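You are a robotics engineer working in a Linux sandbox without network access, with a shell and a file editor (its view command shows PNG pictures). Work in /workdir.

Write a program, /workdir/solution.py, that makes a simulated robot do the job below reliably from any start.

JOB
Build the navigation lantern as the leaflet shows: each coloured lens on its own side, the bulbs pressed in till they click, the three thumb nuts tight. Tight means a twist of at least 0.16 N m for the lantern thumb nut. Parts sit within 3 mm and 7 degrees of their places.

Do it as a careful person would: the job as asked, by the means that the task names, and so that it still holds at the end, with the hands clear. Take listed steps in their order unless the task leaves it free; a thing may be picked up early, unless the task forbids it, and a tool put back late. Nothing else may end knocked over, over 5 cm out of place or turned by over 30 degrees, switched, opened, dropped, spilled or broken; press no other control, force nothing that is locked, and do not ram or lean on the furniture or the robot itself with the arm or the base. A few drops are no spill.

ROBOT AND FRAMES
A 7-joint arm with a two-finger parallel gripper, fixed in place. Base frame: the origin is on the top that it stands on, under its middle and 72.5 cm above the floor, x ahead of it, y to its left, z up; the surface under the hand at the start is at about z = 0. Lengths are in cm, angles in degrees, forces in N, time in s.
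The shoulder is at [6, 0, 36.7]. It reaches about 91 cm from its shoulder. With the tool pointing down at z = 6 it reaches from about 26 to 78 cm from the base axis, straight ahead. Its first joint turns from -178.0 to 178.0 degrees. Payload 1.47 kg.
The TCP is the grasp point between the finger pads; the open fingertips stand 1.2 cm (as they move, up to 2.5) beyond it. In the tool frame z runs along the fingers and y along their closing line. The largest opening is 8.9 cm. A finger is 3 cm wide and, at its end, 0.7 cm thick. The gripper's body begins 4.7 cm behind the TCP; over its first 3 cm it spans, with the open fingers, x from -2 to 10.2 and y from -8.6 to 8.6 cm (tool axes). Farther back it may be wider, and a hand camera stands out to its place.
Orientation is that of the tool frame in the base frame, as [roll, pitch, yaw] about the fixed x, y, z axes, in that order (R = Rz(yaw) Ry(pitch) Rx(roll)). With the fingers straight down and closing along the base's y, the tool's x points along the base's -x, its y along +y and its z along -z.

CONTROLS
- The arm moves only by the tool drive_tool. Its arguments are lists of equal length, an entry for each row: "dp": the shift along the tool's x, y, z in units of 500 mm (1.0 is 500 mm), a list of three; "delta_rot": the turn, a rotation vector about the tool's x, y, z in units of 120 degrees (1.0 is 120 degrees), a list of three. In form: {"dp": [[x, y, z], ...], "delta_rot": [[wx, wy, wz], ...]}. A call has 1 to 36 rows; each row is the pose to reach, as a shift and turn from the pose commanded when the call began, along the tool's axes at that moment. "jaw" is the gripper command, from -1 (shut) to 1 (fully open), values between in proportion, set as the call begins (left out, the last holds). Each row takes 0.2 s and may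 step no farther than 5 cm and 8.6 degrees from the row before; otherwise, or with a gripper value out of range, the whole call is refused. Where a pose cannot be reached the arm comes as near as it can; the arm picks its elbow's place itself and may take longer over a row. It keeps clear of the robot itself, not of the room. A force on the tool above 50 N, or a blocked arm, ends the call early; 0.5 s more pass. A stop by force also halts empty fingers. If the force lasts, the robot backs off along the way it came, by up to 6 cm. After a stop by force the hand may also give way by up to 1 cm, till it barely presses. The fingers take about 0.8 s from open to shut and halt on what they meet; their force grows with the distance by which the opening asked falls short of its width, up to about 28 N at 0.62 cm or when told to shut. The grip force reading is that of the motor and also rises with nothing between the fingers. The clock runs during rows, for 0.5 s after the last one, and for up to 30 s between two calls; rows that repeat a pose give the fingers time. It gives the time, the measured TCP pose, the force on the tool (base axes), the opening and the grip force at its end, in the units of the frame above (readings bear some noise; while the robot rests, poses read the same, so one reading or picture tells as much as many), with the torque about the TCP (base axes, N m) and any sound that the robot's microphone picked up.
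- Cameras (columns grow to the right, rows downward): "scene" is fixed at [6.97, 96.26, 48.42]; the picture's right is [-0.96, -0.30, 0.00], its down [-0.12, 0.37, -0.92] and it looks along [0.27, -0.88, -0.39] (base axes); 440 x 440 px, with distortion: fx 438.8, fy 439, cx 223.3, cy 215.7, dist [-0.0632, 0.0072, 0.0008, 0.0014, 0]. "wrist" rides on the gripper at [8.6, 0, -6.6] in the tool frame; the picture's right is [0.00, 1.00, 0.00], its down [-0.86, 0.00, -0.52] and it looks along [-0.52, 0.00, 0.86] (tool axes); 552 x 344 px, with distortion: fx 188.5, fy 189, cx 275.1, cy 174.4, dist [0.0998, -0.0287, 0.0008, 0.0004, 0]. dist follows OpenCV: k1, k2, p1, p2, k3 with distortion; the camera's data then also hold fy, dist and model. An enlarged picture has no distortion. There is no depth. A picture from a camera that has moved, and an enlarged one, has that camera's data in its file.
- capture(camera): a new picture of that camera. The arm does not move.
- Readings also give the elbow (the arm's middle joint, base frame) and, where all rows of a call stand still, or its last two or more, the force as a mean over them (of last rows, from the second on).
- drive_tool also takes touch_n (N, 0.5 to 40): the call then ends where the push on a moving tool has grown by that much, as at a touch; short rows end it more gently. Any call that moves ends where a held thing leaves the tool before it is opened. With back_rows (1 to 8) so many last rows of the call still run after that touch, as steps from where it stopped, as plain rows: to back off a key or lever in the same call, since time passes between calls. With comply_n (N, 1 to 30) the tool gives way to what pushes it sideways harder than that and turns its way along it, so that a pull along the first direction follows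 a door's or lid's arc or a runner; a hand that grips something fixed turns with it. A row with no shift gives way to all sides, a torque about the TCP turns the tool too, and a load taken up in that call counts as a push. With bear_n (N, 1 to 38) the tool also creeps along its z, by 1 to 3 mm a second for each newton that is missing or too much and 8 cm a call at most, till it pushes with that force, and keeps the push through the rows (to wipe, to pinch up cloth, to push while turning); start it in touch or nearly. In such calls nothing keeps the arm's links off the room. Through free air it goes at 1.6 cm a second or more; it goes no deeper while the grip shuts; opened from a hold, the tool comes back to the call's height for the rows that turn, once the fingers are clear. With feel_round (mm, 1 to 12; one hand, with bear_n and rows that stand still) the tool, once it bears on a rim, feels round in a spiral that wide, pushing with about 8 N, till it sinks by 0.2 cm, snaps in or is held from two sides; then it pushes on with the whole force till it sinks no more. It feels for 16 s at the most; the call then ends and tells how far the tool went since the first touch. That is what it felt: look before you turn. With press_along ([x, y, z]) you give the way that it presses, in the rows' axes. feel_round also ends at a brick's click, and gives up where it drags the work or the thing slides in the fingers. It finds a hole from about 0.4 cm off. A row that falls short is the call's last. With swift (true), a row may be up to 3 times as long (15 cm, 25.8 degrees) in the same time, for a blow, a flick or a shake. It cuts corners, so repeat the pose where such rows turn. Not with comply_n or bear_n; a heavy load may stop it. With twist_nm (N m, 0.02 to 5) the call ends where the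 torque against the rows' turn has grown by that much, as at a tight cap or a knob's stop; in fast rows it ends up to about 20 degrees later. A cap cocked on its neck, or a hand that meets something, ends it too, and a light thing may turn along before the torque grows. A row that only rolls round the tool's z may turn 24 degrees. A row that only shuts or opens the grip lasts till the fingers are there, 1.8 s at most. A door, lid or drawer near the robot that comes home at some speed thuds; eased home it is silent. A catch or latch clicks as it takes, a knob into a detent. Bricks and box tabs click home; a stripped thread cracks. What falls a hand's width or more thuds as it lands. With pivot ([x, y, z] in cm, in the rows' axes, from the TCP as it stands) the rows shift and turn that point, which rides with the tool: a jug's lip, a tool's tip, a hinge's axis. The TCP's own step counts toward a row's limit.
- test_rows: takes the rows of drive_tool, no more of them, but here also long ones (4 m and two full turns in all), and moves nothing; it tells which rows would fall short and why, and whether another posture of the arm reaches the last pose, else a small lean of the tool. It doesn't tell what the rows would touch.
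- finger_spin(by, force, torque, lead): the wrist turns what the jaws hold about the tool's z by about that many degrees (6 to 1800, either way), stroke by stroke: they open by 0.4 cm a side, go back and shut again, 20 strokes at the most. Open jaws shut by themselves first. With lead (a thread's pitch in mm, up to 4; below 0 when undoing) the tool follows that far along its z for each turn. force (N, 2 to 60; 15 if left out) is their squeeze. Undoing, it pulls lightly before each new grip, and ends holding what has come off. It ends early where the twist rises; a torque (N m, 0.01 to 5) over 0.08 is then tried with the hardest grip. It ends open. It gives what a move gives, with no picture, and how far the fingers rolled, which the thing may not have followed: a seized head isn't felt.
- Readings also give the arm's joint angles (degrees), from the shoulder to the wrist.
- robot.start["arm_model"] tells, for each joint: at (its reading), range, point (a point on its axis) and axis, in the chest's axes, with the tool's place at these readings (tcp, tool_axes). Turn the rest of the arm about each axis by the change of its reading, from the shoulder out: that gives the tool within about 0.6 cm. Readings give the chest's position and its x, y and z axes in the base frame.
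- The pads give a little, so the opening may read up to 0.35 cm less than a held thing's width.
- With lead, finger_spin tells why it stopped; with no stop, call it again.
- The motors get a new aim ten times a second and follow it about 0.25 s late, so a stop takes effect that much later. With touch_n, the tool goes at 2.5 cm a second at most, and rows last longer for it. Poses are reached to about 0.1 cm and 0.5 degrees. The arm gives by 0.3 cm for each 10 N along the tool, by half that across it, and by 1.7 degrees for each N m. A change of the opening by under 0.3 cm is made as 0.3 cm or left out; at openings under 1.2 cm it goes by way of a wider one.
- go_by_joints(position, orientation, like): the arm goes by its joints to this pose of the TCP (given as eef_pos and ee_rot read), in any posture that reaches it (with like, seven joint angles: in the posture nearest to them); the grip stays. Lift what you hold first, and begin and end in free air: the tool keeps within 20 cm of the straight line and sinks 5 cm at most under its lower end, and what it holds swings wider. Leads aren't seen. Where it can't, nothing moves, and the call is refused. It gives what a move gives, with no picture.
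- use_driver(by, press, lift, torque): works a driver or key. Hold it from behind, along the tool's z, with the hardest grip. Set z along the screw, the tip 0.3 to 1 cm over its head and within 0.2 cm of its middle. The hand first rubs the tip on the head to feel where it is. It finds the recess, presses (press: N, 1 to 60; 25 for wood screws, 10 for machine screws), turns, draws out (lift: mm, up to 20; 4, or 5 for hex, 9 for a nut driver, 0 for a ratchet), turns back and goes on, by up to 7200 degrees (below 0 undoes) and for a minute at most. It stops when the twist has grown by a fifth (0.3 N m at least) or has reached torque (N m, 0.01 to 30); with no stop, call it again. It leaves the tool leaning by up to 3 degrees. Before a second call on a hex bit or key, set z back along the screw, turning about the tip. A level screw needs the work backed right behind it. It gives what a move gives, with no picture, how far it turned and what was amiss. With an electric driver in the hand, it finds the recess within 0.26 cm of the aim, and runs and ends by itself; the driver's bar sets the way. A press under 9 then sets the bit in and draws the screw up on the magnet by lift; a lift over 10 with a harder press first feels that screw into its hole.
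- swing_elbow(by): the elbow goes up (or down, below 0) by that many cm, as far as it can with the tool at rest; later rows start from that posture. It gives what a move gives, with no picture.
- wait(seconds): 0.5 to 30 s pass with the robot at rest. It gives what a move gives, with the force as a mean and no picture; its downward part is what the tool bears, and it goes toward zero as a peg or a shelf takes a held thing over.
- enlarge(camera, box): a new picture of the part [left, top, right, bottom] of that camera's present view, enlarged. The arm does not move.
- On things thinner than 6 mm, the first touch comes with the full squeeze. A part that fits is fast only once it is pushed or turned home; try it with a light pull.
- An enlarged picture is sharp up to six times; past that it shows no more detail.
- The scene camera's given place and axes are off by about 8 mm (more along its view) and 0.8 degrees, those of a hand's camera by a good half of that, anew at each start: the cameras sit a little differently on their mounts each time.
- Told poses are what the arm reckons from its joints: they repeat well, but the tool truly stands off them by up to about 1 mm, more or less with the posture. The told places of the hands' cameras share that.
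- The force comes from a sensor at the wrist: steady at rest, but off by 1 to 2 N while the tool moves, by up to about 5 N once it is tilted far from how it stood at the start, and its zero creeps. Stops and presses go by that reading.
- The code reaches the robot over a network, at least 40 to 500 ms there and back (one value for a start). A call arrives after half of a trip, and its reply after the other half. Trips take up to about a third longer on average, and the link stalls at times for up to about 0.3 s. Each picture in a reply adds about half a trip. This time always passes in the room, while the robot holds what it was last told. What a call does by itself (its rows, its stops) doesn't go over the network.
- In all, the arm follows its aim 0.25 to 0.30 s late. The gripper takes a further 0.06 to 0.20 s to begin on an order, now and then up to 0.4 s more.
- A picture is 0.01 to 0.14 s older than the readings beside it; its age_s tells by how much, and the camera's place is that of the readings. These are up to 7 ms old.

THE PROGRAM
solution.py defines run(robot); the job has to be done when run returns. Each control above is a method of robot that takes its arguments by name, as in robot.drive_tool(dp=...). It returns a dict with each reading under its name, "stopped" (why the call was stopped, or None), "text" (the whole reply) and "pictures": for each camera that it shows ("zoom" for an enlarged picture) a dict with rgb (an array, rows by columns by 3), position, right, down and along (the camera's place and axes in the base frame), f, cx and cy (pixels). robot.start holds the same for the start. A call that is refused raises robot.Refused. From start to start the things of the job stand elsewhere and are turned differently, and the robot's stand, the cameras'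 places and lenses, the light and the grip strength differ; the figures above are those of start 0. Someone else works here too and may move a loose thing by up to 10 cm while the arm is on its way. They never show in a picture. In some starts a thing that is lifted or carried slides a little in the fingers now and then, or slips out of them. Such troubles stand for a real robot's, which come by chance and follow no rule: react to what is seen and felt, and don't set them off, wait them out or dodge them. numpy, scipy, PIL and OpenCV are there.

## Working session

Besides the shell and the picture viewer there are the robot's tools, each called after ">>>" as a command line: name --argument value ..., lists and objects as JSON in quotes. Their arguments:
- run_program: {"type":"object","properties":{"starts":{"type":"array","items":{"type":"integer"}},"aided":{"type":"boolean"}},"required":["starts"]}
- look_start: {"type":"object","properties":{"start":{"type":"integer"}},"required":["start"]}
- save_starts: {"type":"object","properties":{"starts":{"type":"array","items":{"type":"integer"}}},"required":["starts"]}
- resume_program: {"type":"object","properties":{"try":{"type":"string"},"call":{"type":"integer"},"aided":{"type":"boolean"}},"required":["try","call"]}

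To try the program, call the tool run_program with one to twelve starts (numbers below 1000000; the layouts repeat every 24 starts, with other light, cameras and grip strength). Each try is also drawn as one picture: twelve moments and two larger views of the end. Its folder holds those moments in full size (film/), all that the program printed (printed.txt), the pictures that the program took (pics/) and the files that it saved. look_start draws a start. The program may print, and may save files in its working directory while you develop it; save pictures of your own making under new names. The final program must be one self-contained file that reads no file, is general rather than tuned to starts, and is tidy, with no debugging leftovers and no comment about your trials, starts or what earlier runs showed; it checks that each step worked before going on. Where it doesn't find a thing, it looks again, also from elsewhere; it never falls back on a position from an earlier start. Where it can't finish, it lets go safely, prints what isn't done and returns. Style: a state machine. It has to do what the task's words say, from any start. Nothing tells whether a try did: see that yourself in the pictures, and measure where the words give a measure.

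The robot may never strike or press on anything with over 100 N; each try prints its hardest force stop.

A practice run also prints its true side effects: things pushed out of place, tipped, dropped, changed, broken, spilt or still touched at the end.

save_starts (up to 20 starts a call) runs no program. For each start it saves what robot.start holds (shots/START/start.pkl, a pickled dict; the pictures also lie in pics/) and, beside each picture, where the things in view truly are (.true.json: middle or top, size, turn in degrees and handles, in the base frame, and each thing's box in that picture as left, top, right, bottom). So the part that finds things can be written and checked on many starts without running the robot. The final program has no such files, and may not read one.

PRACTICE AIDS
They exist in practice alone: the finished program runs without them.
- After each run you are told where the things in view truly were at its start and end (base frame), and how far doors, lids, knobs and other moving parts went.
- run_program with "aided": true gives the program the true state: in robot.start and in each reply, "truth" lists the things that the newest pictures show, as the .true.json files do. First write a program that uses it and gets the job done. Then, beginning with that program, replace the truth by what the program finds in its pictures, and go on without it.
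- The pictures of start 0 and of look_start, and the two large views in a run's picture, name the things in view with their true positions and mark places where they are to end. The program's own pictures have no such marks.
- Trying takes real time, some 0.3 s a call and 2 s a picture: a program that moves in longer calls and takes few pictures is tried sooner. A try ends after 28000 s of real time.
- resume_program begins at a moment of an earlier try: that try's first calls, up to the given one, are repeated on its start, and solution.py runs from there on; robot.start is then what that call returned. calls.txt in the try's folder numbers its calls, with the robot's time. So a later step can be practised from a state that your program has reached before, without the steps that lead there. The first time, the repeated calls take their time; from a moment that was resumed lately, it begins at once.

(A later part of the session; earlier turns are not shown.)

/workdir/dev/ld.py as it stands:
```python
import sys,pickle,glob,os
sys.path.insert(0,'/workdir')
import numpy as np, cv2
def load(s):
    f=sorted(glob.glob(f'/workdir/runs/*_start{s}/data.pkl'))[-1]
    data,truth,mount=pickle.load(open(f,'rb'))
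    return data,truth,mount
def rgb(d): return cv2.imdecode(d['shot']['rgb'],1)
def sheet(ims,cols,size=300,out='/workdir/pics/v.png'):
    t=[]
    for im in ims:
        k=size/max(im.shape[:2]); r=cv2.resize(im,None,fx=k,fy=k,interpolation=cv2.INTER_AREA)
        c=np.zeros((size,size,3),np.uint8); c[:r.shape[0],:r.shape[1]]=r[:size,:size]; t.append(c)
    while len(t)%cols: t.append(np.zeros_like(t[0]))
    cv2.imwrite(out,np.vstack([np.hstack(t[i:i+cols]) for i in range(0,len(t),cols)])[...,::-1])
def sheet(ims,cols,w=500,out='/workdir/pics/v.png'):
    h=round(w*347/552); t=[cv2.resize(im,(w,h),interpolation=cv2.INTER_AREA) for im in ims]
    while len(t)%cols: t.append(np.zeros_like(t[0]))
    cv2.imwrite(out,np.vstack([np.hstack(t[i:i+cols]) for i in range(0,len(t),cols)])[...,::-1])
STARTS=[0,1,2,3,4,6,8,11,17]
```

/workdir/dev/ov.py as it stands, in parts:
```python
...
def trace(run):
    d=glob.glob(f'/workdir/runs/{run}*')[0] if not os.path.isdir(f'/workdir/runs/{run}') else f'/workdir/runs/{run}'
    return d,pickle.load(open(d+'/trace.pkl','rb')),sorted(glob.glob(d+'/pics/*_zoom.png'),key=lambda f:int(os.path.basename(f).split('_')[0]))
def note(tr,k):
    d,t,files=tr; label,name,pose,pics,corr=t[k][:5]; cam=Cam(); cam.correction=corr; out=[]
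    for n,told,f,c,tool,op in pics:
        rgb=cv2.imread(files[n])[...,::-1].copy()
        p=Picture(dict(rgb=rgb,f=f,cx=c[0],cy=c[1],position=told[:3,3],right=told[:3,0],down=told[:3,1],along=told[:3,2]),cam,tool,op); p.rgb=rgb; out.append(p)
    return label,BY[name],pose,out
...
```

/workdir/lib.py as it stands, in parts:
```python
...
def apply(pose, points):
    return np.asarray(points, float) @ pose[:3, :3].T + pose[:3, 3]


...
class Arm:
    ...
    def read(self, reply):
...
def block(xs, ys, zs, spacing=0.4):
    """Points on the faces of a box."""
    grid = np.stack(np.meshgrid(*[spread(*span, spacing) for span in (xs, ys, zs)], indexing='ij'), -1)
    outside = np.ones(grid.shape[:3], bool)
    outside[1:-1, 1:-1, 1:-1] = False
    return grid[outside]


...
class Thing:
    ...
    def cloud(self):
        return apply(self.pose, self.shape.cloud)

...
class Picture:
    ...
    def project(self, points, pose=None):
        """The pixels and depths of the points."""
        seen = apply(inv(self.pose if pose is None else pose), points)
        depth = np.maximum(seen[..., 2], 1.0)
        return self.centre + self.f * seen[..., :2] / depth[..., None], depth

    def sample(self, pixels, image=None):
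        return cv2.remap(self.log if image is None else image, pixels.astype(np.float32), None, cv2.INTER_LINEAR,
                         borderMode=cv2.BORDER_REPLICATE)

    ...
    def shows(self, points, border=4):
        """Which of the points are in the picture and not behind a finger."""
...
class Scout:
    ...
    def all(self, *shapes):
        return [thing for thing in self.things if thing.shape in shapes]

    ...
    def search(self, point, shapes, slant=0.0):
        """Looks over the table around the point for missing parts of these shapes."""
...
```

View /workdir/pics/v.png

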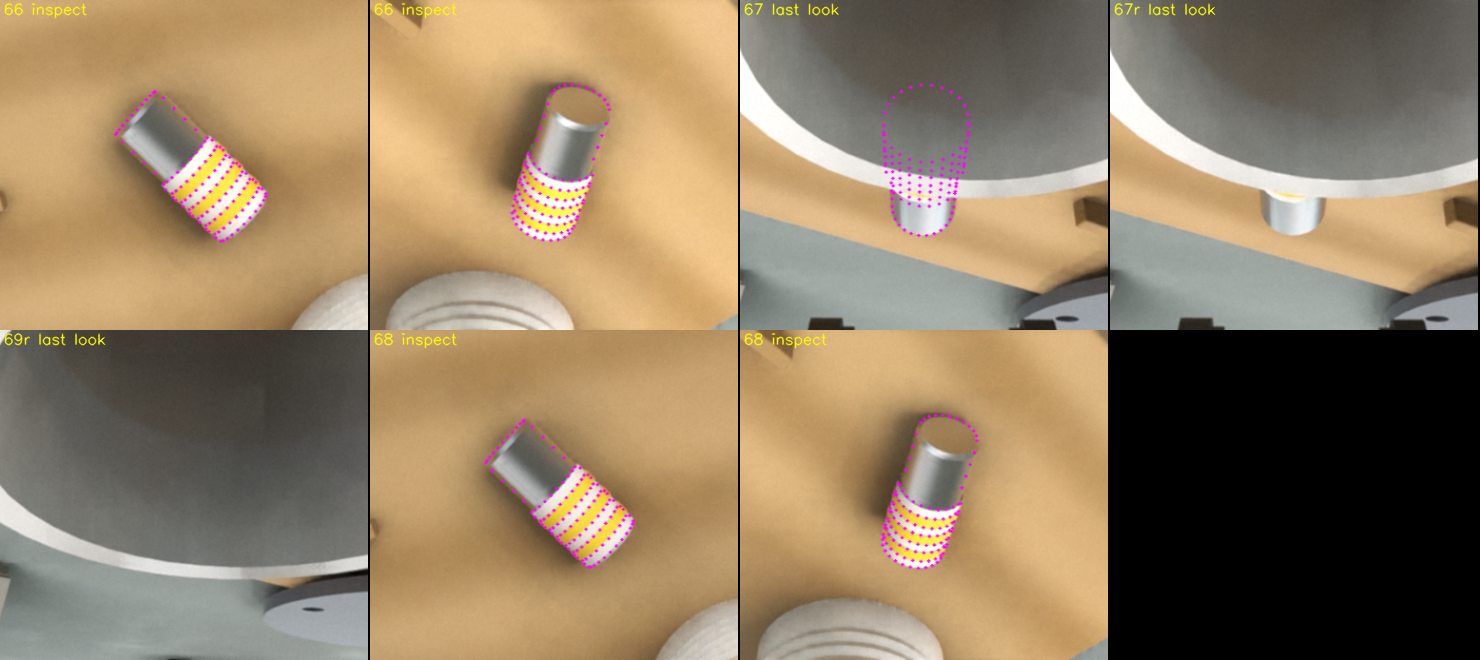

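```bash
cd /workdir && cat src/k_hand.py; sed -n 200,330p src/l_build.py
```

```text
# ----------------------------------------------------------------------------------------------------------- hand

IN_HAND, BY_THE_WALL = (0.1, 0.1, 0.15, 1, 3, 1), (0.05, 0.06, 0.05, 0.6, 0.7, 0.7)
SLIDES = [rigid((x, 0, z), (0, lean, 0)) for x in (0, -0.4, 0.4) for z in (0, -0.4, 0.4, 0.8)
          for lean in (0, -12, 12, -25, 25)]


class Hand:
    """Takes parts up and puts them down."""

    def __init__(self, mover):
        self.mover, self.arm, self.camera = mover, mover.arm, mover.camera

    def picture_of(self, shape, pose):
        return self.camera.shoot(apply(pose, shape.middle), 1.15 * shape.radius + 1.2)

    def reach_for(self, thing, grasp, grip):
        """Brings the open fingers down round a part, after a last look at it."""
        self.arm.jaw(jaw_room(grip))
        self.mover.travel(lifted(thing.pose @ grasp, APPROACH))
        picture, obstacles = self.picture_of(thing.shape, thing.pose), self.mover.obstacles(thing)
        pose = fit(thing.shape, thing.pose, [picture], (0.2, 0.2, 0.03, 0.3, 0.3, 0.5), 0.25, obstacles=obstacles)
        score, moved = support(thing.shape, pose, [picture], obstacles), unlikeness(thing.shape, pose, thing.pose)
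        DEBUG.note('last look', thing.shape, pose, [picture], score, (pose - thing.pose)[:3, 3])  # DEBUG
        if score < 0.35 or moved > 0.4:
            raise Setback(f'the {thing.shape.name} is not where it was')
        thing.pose = pose
        self.arm.drive([lifted(pose @ grasp, APPROACH - 0.5), pose @ grasp], touch_n=5)
        if gap(self.arm.aim, pose @ grasp)[0] > 0.25:
            raise Setback(f'the fingers did not get down to the {thing.shape.name}')
        if grip.depth == SHALLOW:
            self.arm.drive([lifted(self.arm.aim, -0.5)], step=0.12, touch_n=2)
            self.arm.drive([lifted(self.arm.aim, 0.12)])

    def pick(self, thing, move):
        self.reach_for(thing, move.grasp, move.grip)
        self.arm.jaw(squeeze(move.grip))
        taken = inv(self.arm.aim) @ thing.pose
        self.mover.held = Held(thing, taken, move.grip, taken)
        DEBUG.say('closed', self.arm.opening, move.grip.width, 'lean', leaning(self.arm.aim))  # DEBUG
        self.feel()
        if not self.arm.drive([lifted(self.arm.aim, APPROACH)], step=1.5):
            raise Setback(f'the {thing.shape.name} did not come up')

    def holds(self):
        return bool(self.mover.held) and self.arm.opening > squeeze(self.mover.held.grip) + 0.13

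    def feel(self):
        if not self.holds():
            raise Setback(f'the {self.mover.held.thing.shape.name} is not in the fingers')

    def measure(self):
        """Fits the held part's pose in the fingers to a picture, and tells if it has slid."""
        self.feel()
        thing, _, grip, taken = self.mover.held
        shape, obstacles = thing.shape, self.mover.obstacles()
        picture = self.picture_of(shape, self.arm.pose @ taken)
        tool = self.arm.pose
        if obstacles.hides(apply(tool @ taken, shape.cloud[::9]), picture.eye).mean() > 0.25:
            return False
        pads = tool @ shift(z=tip_reach(grip.width) - grip.depth)
        own = inv(pads) @ tool @ taken
        edge_on = grip.width < 1
        poses = [fit(shape, tool @ taken, [picture], BY_THE_WALL if edge_on else IN_HAND, 0.2, pads)]
        poses += [fit(shape, pads @ slide @ own, [picture], IN_HAND, 0.2, pads)
                  for slide in (SLIDES[:1] if shape is SCREEN and edge_on else SLIDES)]
        scores = [support(shape, pose, [picture], obstacles) - 0.1 * min(1, unlikeness(shape, pose, tool @ taken))
                  for pose in poses]
        best = int(np.argmax(scores)) if max(scores) > scores[0] + 0.05 else 0
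        DEBUG.note('in hand', shape, poses[best], [picture], scores[0], max(scores), best, (inv(pads) @ poses[best] @ inv(own))[:3, 3], turn_of(inv(pads) @ poses[best] @ inv(own)))  # DEBUG
        if scores[best] < 0.3:
            raise Setback(f'the {shape.name} cannot be made out in the fingers')
        thing.pose, seen = poses[best], inv(tool) @ poses[best]
        slid = unlikeness(shape, seen, taken) > 0.3
        self.mover.held = Held(thing, seen, grip, seen if slid else taken)
        return slid

    def lower(self, goal, height, force):
        """Takes the held part to so high over the goal, or till it touches; tells how high over the goal it is."""
        held = self.mover.held
        self.arm.drive([shift(z=height) @ goal @ inv(held.pose)], step=0.5, touch_n=force)
        self.feel()
        held.thing.pose = self.arm.pose @ held.pose
        DEBUG.say('lower to', height, 'with', force, 'at', held.thing.pose[2, 3] - goal[2, 3], self.arm.force)  # DEBUG
        return held.thing.pose[2, 3] - goal[2, 3]

    def release(self, rise):
        """Opens the fingers and takes them up and away."""
        self.arm.jaw(max(jaw_room(self.mover.held.grip), self.arm.opening + 0.85))
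        self.mover.held = None
        self.withdraw(rise)

    def withdraw(self, rise):
        self.arm.drive([lifted(self.arm.aim, rise)], step=2)
            hand.withdraw(entry + 0.7 - height)
            return State.SEAT if self.count('tries') % len(NUDGES) else State.CARRY
        hand.release(APPROACH)
        self.thing.pose = self.goal = seat
        return State.CHOOSE if self.goals.carrier.shape is PARTS_BOARD else State.CHECK

    def park(self):
        """Sets the held part down on a board, to grasp it anew."""
        if self.has_slid():
            return State.CARRY
        self.hand.lower(self.goal, -0.3 if self.goal[2, 3] < 1 else 0.0, 3)
        self.hand.release(APPROACH)
        self.counts['doubts'] = 0
        return State.CHOOSE

    def verdict(self, pose):
        """What a part in that pose calls for: CHECK if it sits in its seat, PRESS if it stands in it, else CHOOSE."""
        shape = self.thing.shape
        off = apply(pose, shape.middle) - apply(self.goal, shape.middle)
        if shape is BULB and norm(off[:2]) < 0.35 and abs(off[2]) < 1.3 and not (self.arm.clicked and off[2] < 0.25):
            return State.PRESS
        middle, farthest = TOLERANCES.get(shape, (0.25, 0.3))
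        return State.CHECK if norm(off) < middle and unlikeness(shape, pose, self.goal) < farthest else State.CHOOSE

    def check(self):
        """Looks whether the part sits in its seat: from where the hand is, and in doubt from two sides."""
        thing, shape = self.thing, self.thing.shape
        picture, obstacles = self.hand.picture_of(shape, self.goal), self.mover.obstacles(thing)
        pose = fit(shape, self.goal, [picture], (0.1, 0.1, 0.2, 2, 2, 2), 0.25, obstacles=obstacles)
        score = support(shape, pose, [picture], obstacles)
        DEBUG.note('check', shape, pose, [picture], score, (pose - self.goal)[:3, 3], unlikeness(shape, pose, self.goal))  # DEBUG
        if score < 0.5 or unlikeness(shape, pose, self.goal) > 0.2 or shape is DECK:
            thing.pose = self.goal
            if not self.scout.inspect(thing, trust=TRUST.get(shape, 0.05)):
                self.last_seen.append(thing.middle)
                raise Setback(f'the {shape.name} is not in its seat')
            pose = thing.pose
        if self.verdict(pose) is State.PRESS:
            return State.PRESS
        if self.verdict(pose) is State.CHOOSE:
            raise Setback(f'the {shape.name} does not sit right')
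        thing.pose = pose if shape in (DECK, NUT) else self.goal
        self.seated.append(thing)
        self.arm.clicked = False
        self.counts.clear()
        self.planner.shunned.clear()
        return State.CHOOSE

    def press(self):
        """Presses a bulb that stands in its socket home with the fingertips."""
        if self.count('presses') > 3:
            raise Stuck('a bulb does not click home')
        grip = Grip(None, None, 0.0, 0.0)
        grasp = shift(z=BULB.cloud[:, 2].max() + tip_reach(0)) @ DOWN
        goal = self.planner.placing(grasp, grip, self.seats(), self.mover.obstacles(self.thing))[1]
        if goal is None:
            raise Setback('no way to press the bulb')
        self.arm.jaw(0)
        self.mover.travel(shift(z=3) @ goal @ grasp)
        self.arm.clicked = False
        self.arm.drive([goal @ grasp], step=0.5, touch_n=6)
        self.arm.press(3.0)
        self.hand.withdraw(APPROACH)
        return State.CHECK

    def turn_nut(self, nut, angle):
        """Screws a nut on by about that angle or till it is tight: how far it turned, and whether it is tight."""
        grip = NUT.grips[0]
        nut.pose = rigid(nut.pose[:3, 3])
        self.hand.reach_for(nut, self.planner.screwing(nut, grip), grip)
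        turned, tight = 0.0, False
        while turned < angle - 20 and not tight:
            rolled, tight = self.arm.screw(min(angle - turned, 1000), TIGHTENING_TORQUE)
            DEBUG.say('screwed', rolled, tight, self.arm.pose[:3, 3])  # DEBUG
            if rolled < 5 and not tight:
                raise Setback('the fingers did not turn the nut')
            turned += rolled
        nut.pose = shift(z=-THREAD_PITCH * turned / 360) @ nut.pose
        self.hand.withdraw(APPROACH)
        return turned, tight

    def run_down(self):
        """Runs the nuts down till just over the top, which one nut alone would tip."""
        for nut in self.scout.all(NUT):
            if not self.scout.inspect(nut):
                raise Stuck('a nut has left its rod')
            play = nut.middle[2] - NUT.middle[2] - NUT_SEAT
            if play > 0.2:
                self.turn_nut(nut, (play - 0.08) / THREAD_PITCH * 360)
                return State.RUN_DOWN
        return State.TIGHTEN

    def tighten(self):
        """Tightens the nuts in turn, till none of the three turns any more."""
        nuts = self.scout.all(NUT)
        turns = self.count('turns')
        if turns > 24:
            raise Stuck('the nuts do not come tight')
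        turned, tight = self.turn_nut(nuts[turns % 3], 360)
        self.tight = self.tight + [turned] if tight and turned < 30 else [turned] * tight
        return State.DONE if len(self.tight) == 3 else State.TIGHTEN

    def recover(self):
        """Takes the hand up, and goes on with what it holds or starts the step anew."""
        self.arm.rest()
        if self.mover.held and not self.hand.holds():
            self.thing.pose = self.arm.pose @ self.mover.held.pose
            self.last_seen.append(self.thing.middle)
            self.mover.things.remove(self.thing)
            self.mover.held = None
        if self.arm.aim[2, 3] < 22:
            self.hand.withdraw(APPROACH)
        if self.counts['misfits'] > 2:
            self.counts['misfits'] = 0
            self.scout.follow(self.scout.all(BASE)[0], self.seated)
        return State.CARRY if self.mover.held else State.CHOOSE if self.surveyed else State.SURVEY

    def leave(self):
        """Sets down whatever is still held, and takes the hand clear."""
        if self.hand.holds():
            with contextlib.suppress(Setback):
                self.take_over([self.any_place()])
            self.arm.drive([shift(z=-self.arm.aim[2, 3]) @ self.arm.aim], step=0.5, touch_n=3)
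            self.hand.release(APPROACH)
        self.hand.withdraw(6)


def run(robot):
    Builder(robot).run()
```

```bash
cd /workdir && cat src/i_plan.py src/d_world.py
```

```text
# -------------------------------------------------------------------------------------------------------- planning

APPROACH = 4.5
MOST_LEAN = 62.0

# Goals: poses for a part and their costs, how far the tool may lean there, and from how high it must come down.
# Where the part fits into something, that is the carrier: they meet at the entry's height over the goal, and the
# part is in once it is lower than home.
Goals = namedtuple('Goals', 'poses costs lean rise carrier entry home', defaults=(MOST_LEAN, APPROACH, None, 0, 0))
# A move: a grasp (the tool's pose in the part's frame), the grip that it takes, and the goal.
Move = namedtuple('Move', 'grasp grip goal')


def jaw_room(grip):
    """The opening with which the fingers come to a grip and leave it."""
    return float(np.clip(grip.width + 0.85, 1.3, FULL_OPENING))


def squeeze(grip):
    """The opening to ask for: short enough of the width for the full force."""
    return max(grip.width - grip.play - 1.0, 0.0)


def headings(pose):
    """The pose's turn, facing every way."""
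    return [spin(heading) @ rigid(turn=turn_of(pose)) for heading in range(0, 360, 30)]


def leaning(poses):
    return angle_between(poses[..., :3, 2], -UP)


def rough_grips(thing):
    """Level grips from all sides on a part as it lies, whatever its faces."""
    to_own, closings = inv(thing.pose), polar(1, np.arange(0, 180, 10))
    along = closings @ (thing.cloud - thing.middle).T
    points, widths = thing.middle + closings * (along.max(1) + along.min(1))[:, None] / 2, np.ptp(along, axis=1)
    depth = min(0.55, np.ptp(thing.cloud[:, 2]) / 2 - 0.12)
    return [Grip(apply(to_own, point), to_own[:3, :3] @ closing, width, depth, width / 4, width - widths.min() + 0.1)
            for point, closing, width in zip(points, closings, widths) if width < 7.5]


def all_grasps(grips):
    """Grasps, their grips' numbers and their costs: each grip, leaning any way, anywhere on the pads."""
    leans = np.array([pitch(lean) for lean in range(0, 360, 10)])
    grasps, numbers, costs = [], [], []
    for (number, grip), sign in itertools.product(enumerate(grips), (1, -1)):
        upright = abs(grip.closing[2]) > 0.99
        along = unit(np.cross((0, 1, 0), grip.closing) if upright else grip.closing * grip.closing[2] - UP)
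        frame = shift(*grip.point)
        frame[:3, :3] = np.column_stack([np.cross(sign * grip.closing, along), sign * grip.closing, along])
        for side, share in itertools.product(np.unique(grip.aside * np.linspace(-1, 1, 5)), (1, 0.7, 0.35)):
            grasps.append(frame @ leans @ shift(side, 0, share * grip.depth - tip_reach(grip.width)))
            numbers += [number] * len(leans)
            costs += [grip.cost + 0.5 * abs(side) + 2 * (1 - share)] * len(leans)
    return np.concatenate(grasps), np.array(numbers), np.array(costs)


class Planner:
    """Chooses how to grasp a part and where to take it."""

    def __init__(self, mover, scout):
        self.mover, self.chain, self.scout = mover, mover.chain, scout
        self.shunned = []

    @contextlib.contextmanager
    def trying(self, pose):
        """Shuns a pose of the tool from now on if what is done there fails."""
        self.shunned.append(pose)
        yield
        self.shunned.pop()

    def plan(self, thing, seats):
        """A move to a seat; else to where the part stands and can go on; else to where it can be stood up."""
        return (self.pair(thing, seats) or self.by_way_of(thing, self.standing(thing), seats) or
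                self.by_way_of(thing, self.lying(thing), seats, self.standing(thing)))

    def shifting(self, thing, seats):
        """A move that takes a part out of an awkward place by any grip, if need be brushing what is beside it."""
        if thing.shape is SCREEN:
            places, grips = self.parking(thing, headings(SCREEN.rests[1])), None
        else:
            places, grips = self.parking(thing, headings(thing.pose)), rough_grips(thing)
        return (self.by_way_of(thing, places, seats, self.standing(thing), grips=grips) or
                self.pair(thing, places, grips) or self.pair(thing, places, grips, least=-0.4))

    def by_way_of(self, thing, places, *onward, grips=None):
        """The best move to one of the places from which a further move leads to one of the onward goals."""
        for _ in range(6):
            move = self.pair(thing, places, grips)
            if not move or any(self.pair(Thing(thing.shape, move.goal), goals, instead_of=thing) for goals in onward):
                return move
            keep = [unlikeness(thing.shape, pose, move.goal) > 0.8 * thing.shape.radius for pose in places.poses]
            places = places._replace(poses=places.poses[keep], costs=places.costs[keep])
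        return None

    def screwing(self, nut, grip):
        """The upright grasp on a nut that leaves the wrist most room to turn either way."""
        grasps = np.array([shift(z=grip.point[2] - grip.depth + tip_reach(grip.width)) @ spin(heading) @ DOWN
                           for heading in range(0, 360, 15)])
        obstacles = self.mover.obstacles(nut, *self.scout.all(BASE))
        joints, strain = self.reach(nut.pose @ grasps, APPROACH)
        costs = np.minimum(strain, 20) + [self.crowding(obstacles, pose, at, grip.width, jaw_room(grip), 0)
                                          for pose, at in zip(nut.pose @ grasps, joints)]
        costs = np.max([np.roll(costs, k) for k in range(-4, 5)], 0)
        if np.isinf(costs.min()):
            raise Setback('no way to turn a nut')
        return grasps[np.argmin(costs + abs(joints[:, 6] - self.mover.arm.joints[6]) / 500)]

    def standing(self, thing):
        """Places where the part can stand: for a screen, the free holders; a nut may also lean on its rim."""
        if thing.shape is NUT:
            return self.parking(thing, [turn for tilt in (0, 25, 48) for turn in headings(pitch(tilt))])
        if thing.shape is not SCREEN:
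            return self.parking(thing, [spin(heading) for heading in range(0, 360, 20)])
        board = self.scout.all(PARTS_BOARD)[0]
        poses = [in_holder(board, holder) @ alike for holder in self.vacant(HOLDERS, thing) for alike in SCREEN.alike]
        return ranked(poses)._replace(carrier=board, entry=1.3, home=1.0)

    def lying(self, thing):
        """Places where the part can lie on its side: for a screen, across free cups, which bare its edges."""
        if thing.shape is not SCREEN:
            rests = thing.shape.rests[1:2] + [pitch(105)] * (thing.shape is NUT)
            return self.parking(thing, [turn for rest in rests for turn in headings(rest)])
        board = self.scout.all(PARTS_BOARD)[0]
        return ranked([SCREEN.lying(turn, apply(board.pose, (x, y, CUP_TOP))) @ alike
                       for x, y in self.vacant(CUPS, thing) for turn in headings(SCREEN.rests[1])
                       for alike in SCREEN.alike[:2]])

    def vacant(self, berths, thing):
        """The berths on the parts board that no other part is near, and that this one is not in already."""
        board = self.scout.all(PARTS_BOARD)[0]
        taken = [(apply(inv(board.pose), other.middle)[:2], 3 if other is not thing else 0.5 * (not self.mover.held))
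                 for other in self.scout.all(*STOCK)]
        return [berth for berth in berths if all(norm(berth - spot) >= apart for spot, apart in taken)]

    def parking(self, thing, turns):
        """Free places on the boards where the part can be set down in one of these turns."""
        shape, boards = thing.shape, self.scout.all(PARTS_BOARD) + self.scout.all(LENS_BOARD)
        if not turns:
            return ranked([])
        obstacles, inside = self.mover.obstacles(thing), 12.5 - min(shape.radius, 4.5)
        spots = np.concatenate([apply(board.pose, block((-inside, inside), (-inside, inside), (BOARD_TOP,) * 2, 2.0))
                                for board in boards])
        poses = [shape.lying(turn, 0 * UP) for turn in turns]
        clouds = np.array([apply(pose, shape.cloud[::len(shape.cloud) // 40]) for pose in poses])
        rooms = obstacles.tree.query(spots[:, None, None] + clouds, distance_upper_bound=7)[0].min(2, initial=7)
        costs = np.where(rooms > 0.8, awkwardness(spots)[:, None] - rooms / 4, np.inf)
        chosen = likeliest([(-costs[i].min(), spot) for i, spot in enumerate(spots) if np.isfinite(costs[i]).any()], 5, 5)
        costs = costs + [angle_between(pose[:3, 2], UP) / 20 for pose in poses]
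        options = [(rigid(spot + drop * UP) @ pose, cost + 3 * drop) for spot in chosen
                   for pose, cost in zip(poses, costs[norm(spots - spot, axis=1).argmin()] - costs.min())
                   for drop in ((0, 0.3, 0.8) if shape is NUT else (0,)) if np.isfinite(cost)]
        return Goals(np.reshape([pose for pose, _ in options], (-1, 4, 4)), np.array([cost for _, cost in options]))

    def pair(self, thing, goals, grips=None, instead_of=None, least=0.0):
        """The best move that picks the part up and takes it to one of the goals, if there is one."""
        grips = thing.shape.grips if grips is None else grips
        if not (len(goals.poses) and grips):
            return None
        grasps, numbers, costs = all_grasps(grips)
        picks = thing.pose @ grasps
        end_leans = np.degrees(np.arccos(np.clip(-grasps[:, :3, 2] @ goals.poses[:, 2, :3].T, -1, 1))).min(1)
        costs = costs + (leaning(picks) / 40) ** 2 + (end_leans / 40) ** 2 + 3 * abs(picks[:, 2, 1])
        chosen = np.flatnonzero((leaning(picks) < MOST_LEAN) & (end_leans < goals.lean) & (abs(picks[:, 2, 1]) < 0.7))
        if not len(chosen):
            return None
        joints, strain = self.reach(picks[chosen], APPROACH)
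        others = self.mover.obstacles(thing, instead_of)
        around = Obstacles(others.things + [thing])
        lowest, best, tries = np.inf, None, 0
        for k in np.argsort(costs[chosen] + strain):
            grasp, grip, cost = grasps[chosen[k]], grips[numbers[chosen[k]]], costs[chosen[k]] + strain[k]
            if cost >= lowest or tries > (40 if best else 400):
                break
            opening = jaw_room(grip)
            cost += self.crowding(around, picks[chosen[k]], joints[k], opening - 0.1, opening, APPROACH, least)
            if cost < lowest:
                tries += 1
                extra, goal = self.placing(grasp, grip, goals, others)
                if cost + extra < lowest:
                    lowest, best = cost + extra, Move(grasp, grip, goal)
        return best

    def placing(self, grasp, grip, goals, obstacles, least=0.0):
        """The goal that is best reached with this grasp, leaving at least so much room, and its cost."""
        ends = goals.poses @ grasp
        chosen = np.flatnonzero(leaning(ends) < goals.lean)
        chosen = chosen[obstacles.floor_room(ends[chosen], grip.width, jaw_room(grip)) >= least]
        lowest, best = np.inf, None
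        if len(chosen):
            joints, strain = self.reach(ends[chosen], goals.rise)
            costs = goals.costs[chosen] + strain
            for k in np.argsort(costs)[:30]:
                if costs[k] >= lowest:
                    break
                cost = costs[k] + self.crowding(obstacles, ends[chosen[k]], joints[k], grip.width, jaw_room(grip),
                                                goals.rise, least)
                if cost < lowest and goals.carrier:
                    cost += 2 * self.blindness(obstacles, ends[chosen[k]], goals.entry)
                if cost < lowest:
                    lowest, best = cost, goals.poses[chosen[k]]
        return lowest, best

    def blindness(self, obstacles, pose, entry):
        """The share of the space at the fingertips that is hidden from the camera just before the part goes in."""
        pose = shift(z=entry + 0.6) @ pose
        spots = apply(pose, [(0, y, z) for y in (-0.7, 0, 0.7) for z in (1.5, 3)])
        return obstacles.hides(spots, apply(pose, self.mover.camera.mount[:3, 3])).mean()

    def reach(self, poses, rise):
        """The joints for the poses, and the strain there or above them; more of it near poses that have failed."""
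        joints, strain = self.chain.postures(np.concatenate([poses, lifted(poses, rise)]))
        strain = strain.reshape(2, -1).max(0)
        for failed in self.shunned:
            turns = angle_between(poses[:, :3, :3].transpose(0, 2, 1), failed[:3, :3].T).max(1)
            strain += 2 * (norm(poses[:, :3, 3] - failed[:3, 3], axis=1) < 2.5) * np.clip(1 - turns / 25, 0, 1)
        return joints[:len(poses)], strain

    def crowding(self, obstacles, pose, joints, narrow, wide, rise, least=0.0):
        """A cost for how near the hand comes to anything on its way down to the pose: infinite if it touches."""
        room = 0.4
        for height in [0, 0.7] + list(np.arange(1.5, rise + 0.7, 1.5)):
            room = min(room, obstacles.hand_room(lifted(pose, height), narrow, wide, 0.4))
            if room < least:
                return np.inf
        return 2.5 * (0.4 - room) if obstacles.link_room(self.chain, joints) > 0.5 else np.inf


def ranked(poses):
    """Goals for these poses, the handier the better."""
    poses = np.reshape(poses, (-1, 4, 4))
    return Goals(poses, awkwardness(poses[:, :3, 3]))


def awkwardness(points):
    """How far the points are from the middle of the arm's reach."""
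    return abs(norm(points[..., :2] - [6, 0], axis=-1) - 42) / 20


# ---------------------------------------------------------------------------------------------------------- world

class Thing:
    def __init__(self, shape, pose):
        self.shape, self.pose = shape, pose

    @property
    def middle(self):
        return apply(self.pose, self.shape.middle)

    @property
    def cloud(self):
        return apply(self.pose, self.shape.cloud)

    @property
    def tilt(self):
        return angle_between(self.pose[:3, 2], UP)


WORKSPACE = np.array([[-25, -95, 0], [90, 95, 50]])
STAND = np.concatenate([block((10, 13.8), (-12.7, 23.7), (5.5, 10.6), 0.6),
                        block((-14, 10), (-12.7, 23.7), (5.5, 10.6), 1.1), tube(6, 6, 10, 40, at=(6, 0), spacing=1.2)])


class Obstacles:
    """The things, and the robot's stand, as something to keep clear of and to look past."""

    def __init__(self, things):
        self.things = things
        self.slabs = [(inv(thing.pose), thing.shape.slab) for thing in things if thing.shape.slab]
        self.cloud = np.concatenate([STAND] + [thing.cloud for thing in things])
        self.tree = cKDTree(self.cloud)

    def floor(self, points):
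        """The height of the table, board or plate under the points."""
        height = np.zeros(points.shape[:-1])
        for to_slab, (length, width, top) in self.slabs:
            height[(abs(apply(to_slab, points)[..., :2]) < [length, width]).all(-1)] = top
        return height

    def distance(self, points, limit=5.0):
        """How far each point is from everything, up to the limit."""
        return np.minimum(np.minimum(self.tree.query(points, distance_upper_bound=limit)[0], limit),
                          points[..., 2] - self.floor(points))

    def swallows(self, points):
        """Whether more of the points lie under the table, board or plate than an error would explain."""
        return (points[:, 2] < self.floor(points) - 0.4).mean() > 0.15

    def grounded(self, shape, pose):
        """The pose moved up or down till it touches the table, board or plate, if it nearly does."""
        lowest = min(apply(pose, shape.cloud), key=lambda point: point[2])
        depth = self.floor(lowest) - lowest[2]
        return shift(z=depth) @ pose if -0.3 < depth < 0.45 else pose

    def floor_room(self, poses, narrow, wide):
        """The hand's height over the table, boards and plate beyond its margins, for each of the poses."""
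        low, high, margin = hand_boxes(narrow, wide)
        corners = np.where(CORNERS, high[:, None], low[:, None])
        corners = corners @ poses[:, None, :3, :3].transpose(0, 1, 3, 2) + poses[:, None, None, :3, 3]
        return ((corners[..., 2] - self.floor(corners)).min(2) - margin).min(1)

    def hand_room(self, pose, narrow, wide, limit=3.0):
        """The hand's clearance beyond its margins, up to the limit."""
        room = self.floor_room(pose[None], narrow, wide)[0]
        if room < -0.3:
            return room
        low, high, margin = hand_boxes(narrow, wide)
        points = apply(inv(pose), self.cloud)
        points = points[((points > low.min(0) - limit) & (points < high.max(0) + limit)).all(1)]
        if len(points):
            outside = np.maximum(low[:, None] - points, points - high[:, None])
            distance = norm(np.maximum(outside, 0), axis=2) + np.minimum(outside.max(2), 0)
            room = min(room, (distance.min(1) - margin).min())
        return min(room, limit)

    def link_room(self, chain, joints):
        """The clearance of the forearm and the wrist, which keep off the robot by themselves."""
        elbow, wrist = chain.forward(joints[None])[1][0, [3, 5]]
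        points = wrist + np.outer((0, 0.15, 0.3, 0.5), elbow - wrist)
        return norm(self.cloud[len(STAND)::7, None] - points, axis=2).min(initial=wrist[2]) - 6

    def hides(self, points, eye):
        """Which of the points cannot be seen from the eye."""
        rays = points[:, None] + unit(eye - points)[:, None] * np.arange(0.7, 18, 0.4)[:, None]
        return np.isfinite(self.tree.query(rays, distance_upper_bound=0.32)[0]).any(1)


CORNERS = np.array(list(itertools.product((False, True), repeat=3)))
```

>>> save_starts --starts '[500,501,502,503,504,505,506,507,508,509,510,511,512,513,514,515,516,517,518,519]'

```text
shots/500: start.pkl, pics/000_scene.true.json, pics/000_wrist.true.json
shots/501: start.pkl, pics/000_scene.true.json, pics/000_wrist.true.json
shots/502: start.pkl, pics/000_scene.true.json, pics/000_wrist.true.json
shots/503: start.pkl, pics/000_scene.true.json, pics/000_wrist.true.json
shots/504: start.pkl, pics/000_scene.true.json, pics/000_wrist.true.json
shots/505: start.pkl, pics/000_scene.true.json, pics/000_wrist.true.json
shots/506: start.pkl, pics/000_scene.true.json, pics/000_wrist.true.json
shots/507: start.pkl, pics/000_scene.true.json, pics/000_wrist.true.json
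shots/508: start.pkl, pics/000_scene.true.json, pics/000_wrist.true.json
shots/509: start.pkl, pics/000_scene.true.json, pics/000_wrist.true.json
shots/510: start.pkl, pics/000_scene.true.json, pics/000_wrist.true.json
shots/511: start.pkl, pics/000_scene.true.json, pics/000_wrist.true.json
shots/512: start.pkl, pics/000_scene.true.json, pics/000_wrist.true.json
shots/513: start.pkl, pics/000_scene.true.json, pics/000_wrist.true.json
shots/514: start.pkl, pics/000_scene.true.json, pics/000_wrist.true.json
shots/515: start.pkl, pics/000_scene.true.json, pics/000_wrist.true.json
shots/516: start.pkl, pics/000_scene.true.json, pics/000_wrist.true.json
shots/517: start.pkl, pics/000_scene.true.json, pics/000_wrist.true.json
shots/518: start.pkl, pics/000_scene.true.json, pics/000_wrist.true.json
shots/519: start.pkl, pics/000_scene.true.json, pics/000_wrist.true.json
```

>>> save_starts --starts '[520,521,522,523,524,525,526,527,528,529,530,531,532,533,534,535,536,537,538,539]'

```text
shots/520: start.pkl, pics/000_scene.true.json, pics/000_wrist.true.json
shots/521: start.pkl, pics/000_scene.true.json, pics/000_wrist.true.json
shots/522: start.pkl, pics/000_scene.true.json, pics/000_wrist.true.json
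shots/523: start.pkl, pics/000_scene.true.json, pics/000_wrist.true.json
shots/524: start.pkl, pics/000_scene.true.json, pics/000_wrist.true.json
shots/525: start.pkl, pics/000_scene.true.json, pics/000_wrist.true.json
shots/526: start.pkl, pics/000_scene.true.json, pics/000_wrist.true.json
shots/527: start.pkl, pics/000_scene.true.json, pics/000_wrist.true.json
shots/528: start.pkl, pics/000_scene.true.json, pics/000_wrist.true.json
shots/529: start.pkl, pics/000_scene.true.json, pics/000_wrist.true.json
shots/530: start.pkl, pics/000_scene.true.json, pics/000_wrist.true.json
shots/531: start.pkl, pics/000_scene.true.json, pics/000_wrist.true.json
shots/532: start.pkl, pics/000_scene.true.json, pics/000_wrist.true.json
shots/533: start.pkl, pics/000_scene.true.json, pics/000_wrist.true.json
shots/534: start.pkl, pics/000_scene.true.json, pics/000_wrist.true.json
shots/535: start.pkl, pics/000_scene.true.json, pics/000_wrist.true.json
shots/536: start.pkl, pics/000_scene.true.json, pics/000_wrist.true.json
shots/537: start.pkl, pics/000_scene.true.json, pics/000_wrist.true.json
shots/538: start.pkl, pics/000_scene.true.json, pics/000_wrist.true.json
shots/539: start.pkl, pics/000_scene.true.json, pics/000_wrist.true.json
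```

>>> save_starts --starts '[540,541,542,543,544,545,546,547,548,549,550,551,552,553,554,555,556,557,558,559]'

```text
shots/540: start.pkl, pics/000_scene.true.json, pics/000_wrist.true.json
shots/541: start.pkl, pics/000_scene.true.json, pics/000_wrist.true.json
shots/542: start.pkl, pics/000_scene.true.json, pics/000_wrist.true.json
shots/543: start.pkl, pics/000_scene.true.json, pics/000_wrist.true.json
shots/544: start.pkl, pics/000_scene.true.json, pics/000_wrist.true.json
shots/545: start.pkl, pics/000_scene.true.json, pics/000_wrist.true.json
shots/546: start.pkl, pics/000_scene.true.json, pics/000_wrist.true.json
shots/547: start.pkl, pics/000_scene.true.json, pics/000_wrist.true.json
shots/548: start.pkl, pics/000_scene.true.json, pics/000_wrist.true.json
shots/549: start.pkl, pics/000_scene.true.json, pics/000_wrist.true.json
shots/550: start.pkl, pics/000_scene.true.json, pics/000_wrist.true.json
shots/551: start.pkl, pics/000_scene.true.json, pics/000_wrist.true.json
shots/552: start.pkl, pics/000_scene.true.json, pics/000_wrist.true.json
shots/553: start.pkl, pics/000_scene.true.json, pics/000_wrist.true.json
shots/554: start.pkl, pics/000_scene.true.json, pics/000_wrist.true.json
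shots/555: start.pkl, pics/000_scene.true.json, pics/000_wrist.true.json
shots/556: start.pkl, pics/000_scene.true.json, pics/000_wrist.true.json
shots/557: start.pkl, pics/000_scene.true.json, pics/000_wrist.true.json
shots/558: start.pkl, pics/000_scene.true.json, pics/000_wrist.true.json
shots/559: start.pkl, pics/000_scene.true.json, pics/000_wrist.true.json
```

```bash
cd /workdir && python -c "
import cv2,numpy as np,glob
ims=[cv2.resize(cv2.imread(f'shots/{n}/pics/000_wrist.png'),(250,156),interpolation=cv2.INTER_AREA) for n in range(500,530)]
cv2.imwrite('pics/v.png',np.vstack([np.hstack(ims[i:i+6]) for i in range(0,30,6)]))
"; head -c 900 shots/500/pics/000_wrist.true.json; cat dev/off.py
```

```text
{"time_s": 0.0, "things": [{"name": "lantern base", "centre": [25.4, -28.3, 7.5], "size": [16.0, 17.0, 15.0], "yaw": -94.0, "tilt": 0, "foot_top_z": [0.0, 15.0], "box": [268, 36, 407, 174]}, {"name": "red port lens", "centre": [15.5, -12.0, 3.2], "size": [8.2, 2.1, 4.5], "yaw": -90.0, "tilt": 0, "foot_top_z": [0.9, 5.4], "box": [439, 7, 551, 36]}, {"name": "light screen", "centre": [15.5, -45.5, 3.1], "size": [3.7, 0.3, 4.3], "yaw": -90.0, "tilt": 0, "foot_top_z": [0.9, 5.2], "box": [165, 22, 212, 31]}, {"name": "white stern lens", "centre": [32.8, -6.6, 3.2], "size": [9.6, 2.9, 4.5], "yaw": -164.0, "tilt": 0, "foot_top_z": [0.9, 5.4], "box": [437, 125, 492, 191]}, {"name": "light screen", "centre": [15.5, -53.5, 3.1], "size": [3.7, 0.3, 4.3], "yaw": -90.0, "tilt": 0, "foot_top_z": [0.9, 5.2], "box": [84, 19, 145, 29]}, {"name": "green starboard lens", "centre": [15.5, 1.5, 3.2], "size":import sys; sys.path.insert(0,'/workdir/dev')
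from ld import *
from lib import *
import time
np.set_printoptions(suppress=True,linewidth=200,precision=3)
class Cam: cast=(0,0)
def pictures(s):
    data,truth,mount=load(s)
    cam=Cam(); cam.correction=np.eye(4)
    M=np.mean([inv(d['tool'])@told_pose(d['shot']) for d in data],0); cam.mount=rigid(M[:3,3],turn_of(M))
    out=[]
    for d in data:
        shot=dict(d['shot'],rgb=rgb(d)); p=Picture(shot,cam,told_pose(shot)@inv(cam.mount),d['opening']); p.rgb=shot['rgb']; p.tag=d['tag']; out.append(p)
    f=f'/workdir/dev/cal{s}.pkl'
    if os.path.exists(f): cam.correction,cam.base=pickle.load(open(f,'rb'))
    return cam,out,truth
def draw(pic,items,k=1,crop=None):
    im=cv2.resize(pic.rgb,None,fx=k,fy=k,interpolation=cv2.INTER_CUBIC) if k!=1 else pic.rgb.copy()
    for shape,pose in items:
        for p in outline(shape.edges,pose,pic).pixels:
            x,y=np.round((p+0.5)*k-0.5).astype(int); im[max(y,0):y+1+(k>1),max(x,0):x+1+(k>1)]=(255,0,255)
    return im
def tri(*obs):
    A=np.zeros((3,3));b=np.zeros(3)
    for p,px in obs:
        d=unit(p.pose[:3,:3]@np.r_[(np.array(px)-p.centre)/p.f,1]); M=np.eye(3)-np.outer(d,d); A+=M; b+=M@p.eye
    return np.linalg.solve(A,b)
def ortho(p,frame,xs,ys,k):
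    X,Y=np.meshgrid(np.arange(*xs,1/k),np.arange(*ys,1/k)); px=p.project(apply(frame,np.stack([X,Y,0*X],-1)))[0].astype(np.float32)
    return cv2.remap(p.rgb,px,None,cv2.INTER_CUBIC)
NAMES={'lantern base':BASE,'lantern bulb':BULB,'light screen':SCREEN,'red port lens':RED_LENS,'green starboard lens':GREEN_LENS,'white stern lens':WHITE_LENS,'middle deck':DECK,'round anchor lens':ROUND_LENS,'lantern top':TOP,'lantern thumb nut':NUT}
DEBUG.quiet=True
```

View /workdir/pics/v.png

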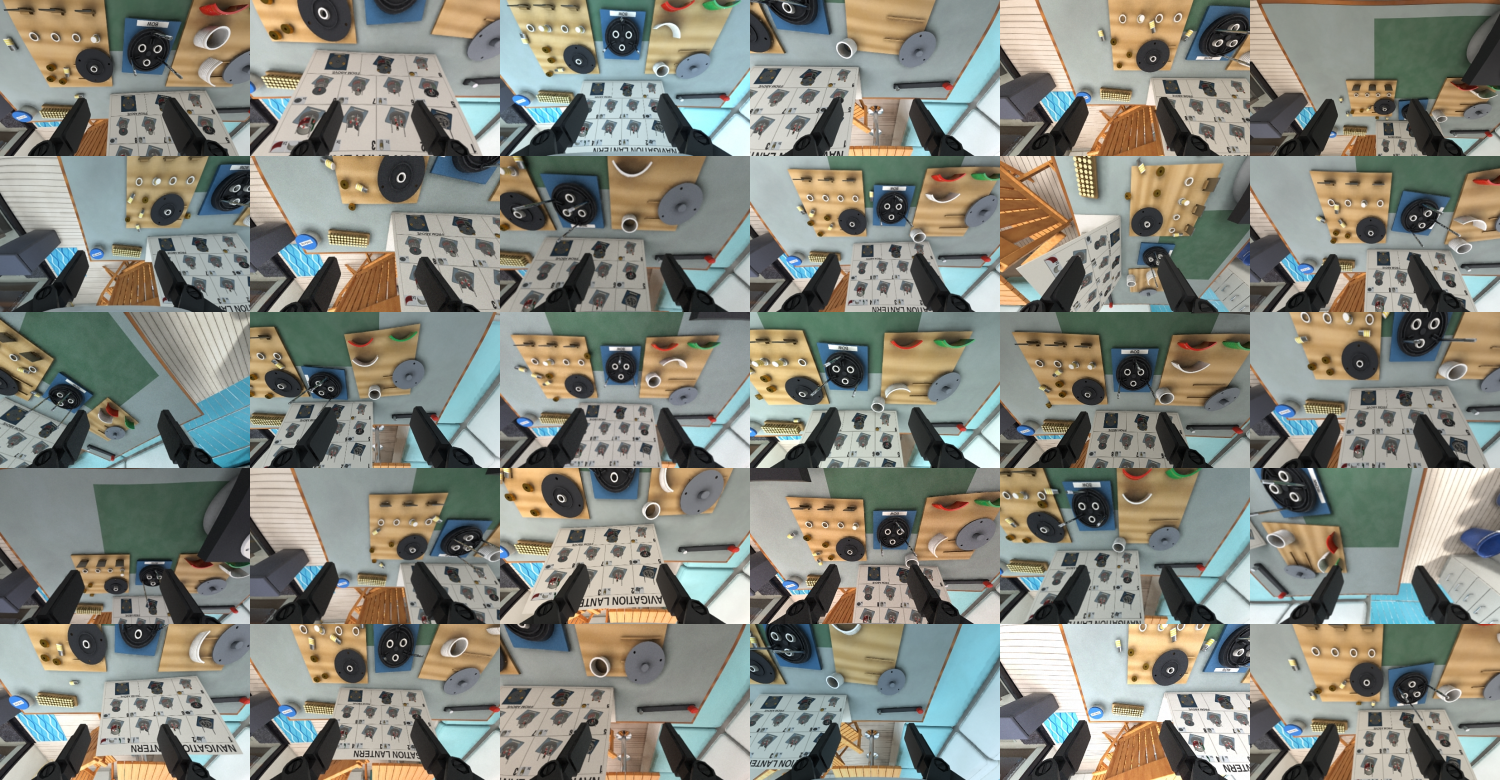

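```bash
cd /workdir && cat > dev/cs.py <<'E'
import cv2,numpy as np,json,glob,sys
rows=[]
names=set()
for n in list(range(24))+list(range(500,560)):
    im=cv2.imread(f'shots/{n}/pics/000_wrist.png')[...,::-1].astype(np.float32); L=np.log(cv2.GaussianBlur(im,None,1)+12)
    t=json.load(open(f'shots/{n}/pics/000_wrist.true.json'))['things']; names|={x['name'] for x in t}
    r=-np.diff(L); 
    lf=[x for x in t if 'leaflet' in x['name']]
    wood=(r[...,0]>0.0)&(r[...,0]<0.33)&(r[...,1]>0.2)&(r[...,1]<0.5)&(L[...,1]>4.5)
    w=np.r_[np.median(r[wood],0),np.median(L[wood][:,1])]
    p=np.full(3,np.nan)
    if lf:
        a,b,c,d=lf[0]['box']; R=r[b:d,a:c].reshape(-1,2); G=L[b:d,a:c,1].ravel()
        m=(G>4.6)&(abs(R[:,0]-(w[0]-0.18))<0.04)&(abs(R[:,1]-(w[1]-0.3))<0.06)
        if m.sum()>300:
            k=m&(G>=np.median(G[m])); p=np.r_[np.median(R[k],0),np.median(G[k])]
    rows.append(np.r_[n,w,p])
rows=np.array(rows); np.set_printoptions(suppress=True,precision=3,linewidth=150)
print(names)
print(np.nanpercentile(rows[:,1:],[0,5,25,50,75,95,100],0))
for k in (1,3): 
    o=rows[np.argsort(rows[:,k])]; print(o[:4]); print(o[-4:])
E
python dev/cs.py
```

```text
{'green starboard lens', 'middle deck', 'round anchor lens', 'lantern base', 'white stern lens', 'red port lens', 'light screen', 'lens board', 'lantern thumb nut', 'lantern top', 'leaflet', 'lantern bulb'}
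[[ 0.076  0.267  4.921 -0.007  0.026  5.32 ]
 [ 0.124  0.291  4.936 -0.005  0.028  5.322]
 [ 0.162  0.311  5.03   0.004  0.035  5.33 ]
 [ 0.183  0.323  5.085  0.014  0.044  5.34 ]
 [ 0.196  0.335  5.138  0.025  0.053  5.35 ]
 [ 0.212  0.351  5.226  0.033  0.06   5.358]
 [ 0.243  0.369  5.347  0.035  0.062  5.36 ]]
[[502.      0.076   0.267   5.24      nan     nan     nan]
 [527.      0.09    0.298   5.09      nan     nan     nan]
 [555.      0.121   0.35    5.326     nan     nan     nan]
 [506.      0.121   0.299   5.009     nan     nan     nan]]
[[504.      0.215   0.353   5.144     nan     nan     nan]
 [558.      0.22    0.329   5.01      nan     nan     nan]
 [526.      0.236   0.352   5.022     nan     nan     nan]
 [521.      0.243   0.34    5.063     nan     nan     nan]]
[[508.      0.193   0.339   4.921     nan     nan     nan]
 [ 17.      0.154   0.282   4.924     nan     nan     nan]
 [557.      0.171   0.325   4.927     nan     nan     nan]
 [516.      0.194   0.346   4.933     nan     nan     nan]]
[[502.      0.076   0.267   5.24      nan     nan     nan]
 [  6.      0.186   0.296   5.271     nan     nan     nan]
 [555.      0.121   0.35    5.326     nan     nan     nan]
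 [528.      0.174   0.304   5.347     nan     nan     nan]]
```

```bash
cd /workdir && cat > dev/cs2.py <<'E'
import sys; sys.path.insert(0,'/workdir/dev')
from ov import *
rows=[]
for d in sorted(glob.glob('/workdir/runs/03[4-7]_*')):
    try: tr=trace(os.path.basename(d))
    except Exception as e: continue
    t=tr[1]; out=[int(d.split('start')[1])]
    for name in ('leaflet','lens board'):
        ks=[k for k,x in enumerate(t) if x[0]=='scenery' and x[1]==name]
        if not ks: break
        _,shape,pose,pics=note(tr,ks[-1])
        pts=apply(pose,shape.cloud[::7] if name=='leaflet' else block((-13,13),(-12,12),(0.9,0.9),1.0))
        c=np.concatenate([p.sample(p.project(pts)[0][None])[0,p.shows(pts)] for p in pics])
        c=c[c[:,1]>=np.median(c[:,1])] if name=='leaflet' else c
        out+=list(np.median(-np.diff(c),0))+[np.median(c[:,1])]
    else:
        im=cv2.imread(d+'/pics/000_wrist.png')[...,::-1].astype(np.float32); L=np.log(cv2.GaussianBlur(im,None,1)+12); r=-np.diff(L)
        wood=(r[...,0]>0.0)&(r[...,0]<0.33)&(r[...,1]>0.2)&(r[...,1]<0.5)&(L[...,1]>4.5)
        rows.append(out+[np.median(L[wood][:,1])])
rows=np.array(rows); print(len(rows)); o=rows[np.argsort(rows[:,3])]; print(o[:5]); print(o[-5:]); print(np.median(rows,0))
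E
python dev/cs2.py
```

```text
23
[[99.     0.052  0.079  5.171  0.222  0.367  4.934  5.004]
 [75.     0.001  0.046  5.182  0.17   0.331  4.938  4.985]
 [89.     0.011  0.062  5.184  0.176  0.327  4.918  5.049]
 [84.    -0.019  0.013  5.21   0.148  0.297  4.93   5.057]
 [92.    -0.004  0.046  5.238  0.164  0.32   4.928  5.119]]
[[105.      0.007   0.06    5.337   0.168   0.335   5.046   5.136]
 [ 74.      0.011   0.059   5.348   0.181   0.339   5.076   5.068]
 [ 88.      0.007   0.064   5.349   0.175   0.344   5.011   5.167]
 [ 77.      0.009   0.045   5.367   0.176   0.33    5.047   5.075]
 [ 82.      0.021   0.064   5.396   0.191   0.341   5.111   5.176]]
[83.     0.009  0.056  5.302  0.176  0.327  5.011  5.1  ]
```

```bash
cd /workdir && cat > dev/cs3.py <<'E'
import sys; sys.path.insert(0,'/workdir/dev')
from ov import *
import re
rows=[]; W=np.array([0.168,0.313,5.01])
for d in sorted(glob.glob('/workdir/runs/03[0-7]_*')):
    fs=sorted(glob.glob(d+'/pics/*_zoom.png'),key=lambda f:int(os.path.basename(f).split('_')[0]))[:3]
    if len(fs)<3 or not os.path.exists(d+'/log.txt'): continue
    m=re.search(r'cast \[(\S+) (\S+)\]',open(d+'/log.txt').read())
    T=[]
    for f in fs:
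        L=cv2.GaussianBlur(np.log(cv2.imread(f)[...,::-1].astype(np.float32)+12),None,0.7); T.append(np.dstack([-np.diff(L),L[...,1]]).reshape(-1,3))
    T=np.concatenate(T); c=np.zeros(3)
    for span in ((0.13,0.09,0.4),(0.06,0.07,0.25),(0.04,0.06,0.2)):
        k=(abs(T-W-c)<span).all(1); c=np.median(T[k],0)-W
    rows.append([int(d.split('start')[1]),k.mean()*100,*(c*100),*(map(float,m.groups()) if m else (np.nan,)*2)])
rows=np.array(rows); np.set_printoptions(precision=1); print(rows[np.argsort(rows[:,2])][::2]); print(np.nanmean(rows[:,2:4]-rows[:,5:],0),np.nanstd(rows[:,2:4]-rows[:,5:],0),np.percentile(rows[:,4],[0,10,50,90,100]),len(rows))
E
python dev/cs3.py
```

```text
[[ 85.    4.2  -8.8  -4.1  16.9   nan   nan]
 [ 79.    3.6  -4.8  -1.4  13.1  -4.9  -3.1]
 [ 53.    3.7  -3.3  -1.2  15.2  -3.4  -3.2]
 [ 84.    4.   -1.9  -0.8  -0.5  -1.9  -2.9]
 [ 52.   32.9  -1.3  -0.6   4.8   nan   nan]
 [ 52.    3.1  -1.1   0.1  -1.8  -1.1  -1.5]
 [ 59.    4.4  -0.6   0.4  26.2  -1.3  -1. ]
 [ 75.    3.6   0.2   2.5  -0.3   0.1   0.4]
 [105.    3.8   0.5   3.4  13.4   0.7   1.8]
 [ 80.    4.9   0.7   3.   14.    0.8   1.9]
 [ 77.    3.6   1.1   2.4  16.5   0.9   0.3]
 [ 89.    3.2   1.6   2.8   0.3   1.1   2. ]
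 [ 87.    2.7   2.    1.8   9.9   1.7  -0.7]
 [ 98.    2.8   2.4   5.1  10.7   1.8   3.6]
 [ 62.    3.7   2.9   1.8  12.1   2.8   0.5]
 [ 56.    4.3   3.    2.8   5.4   3.2   1.5]
 [ 83.    3.9   3.8   3.1  10.2   3.1   1.8]
 [ 73.    4.1   3.9   2.3  11.1   4.    1.4]
 [ 99.    3.1   5.3   5.9  -0.4   5.2   3.7]]
[0.3 1.5] [0.3 0.5] [-1.8 -0.3 10.9 16.6 26.2] 38
```

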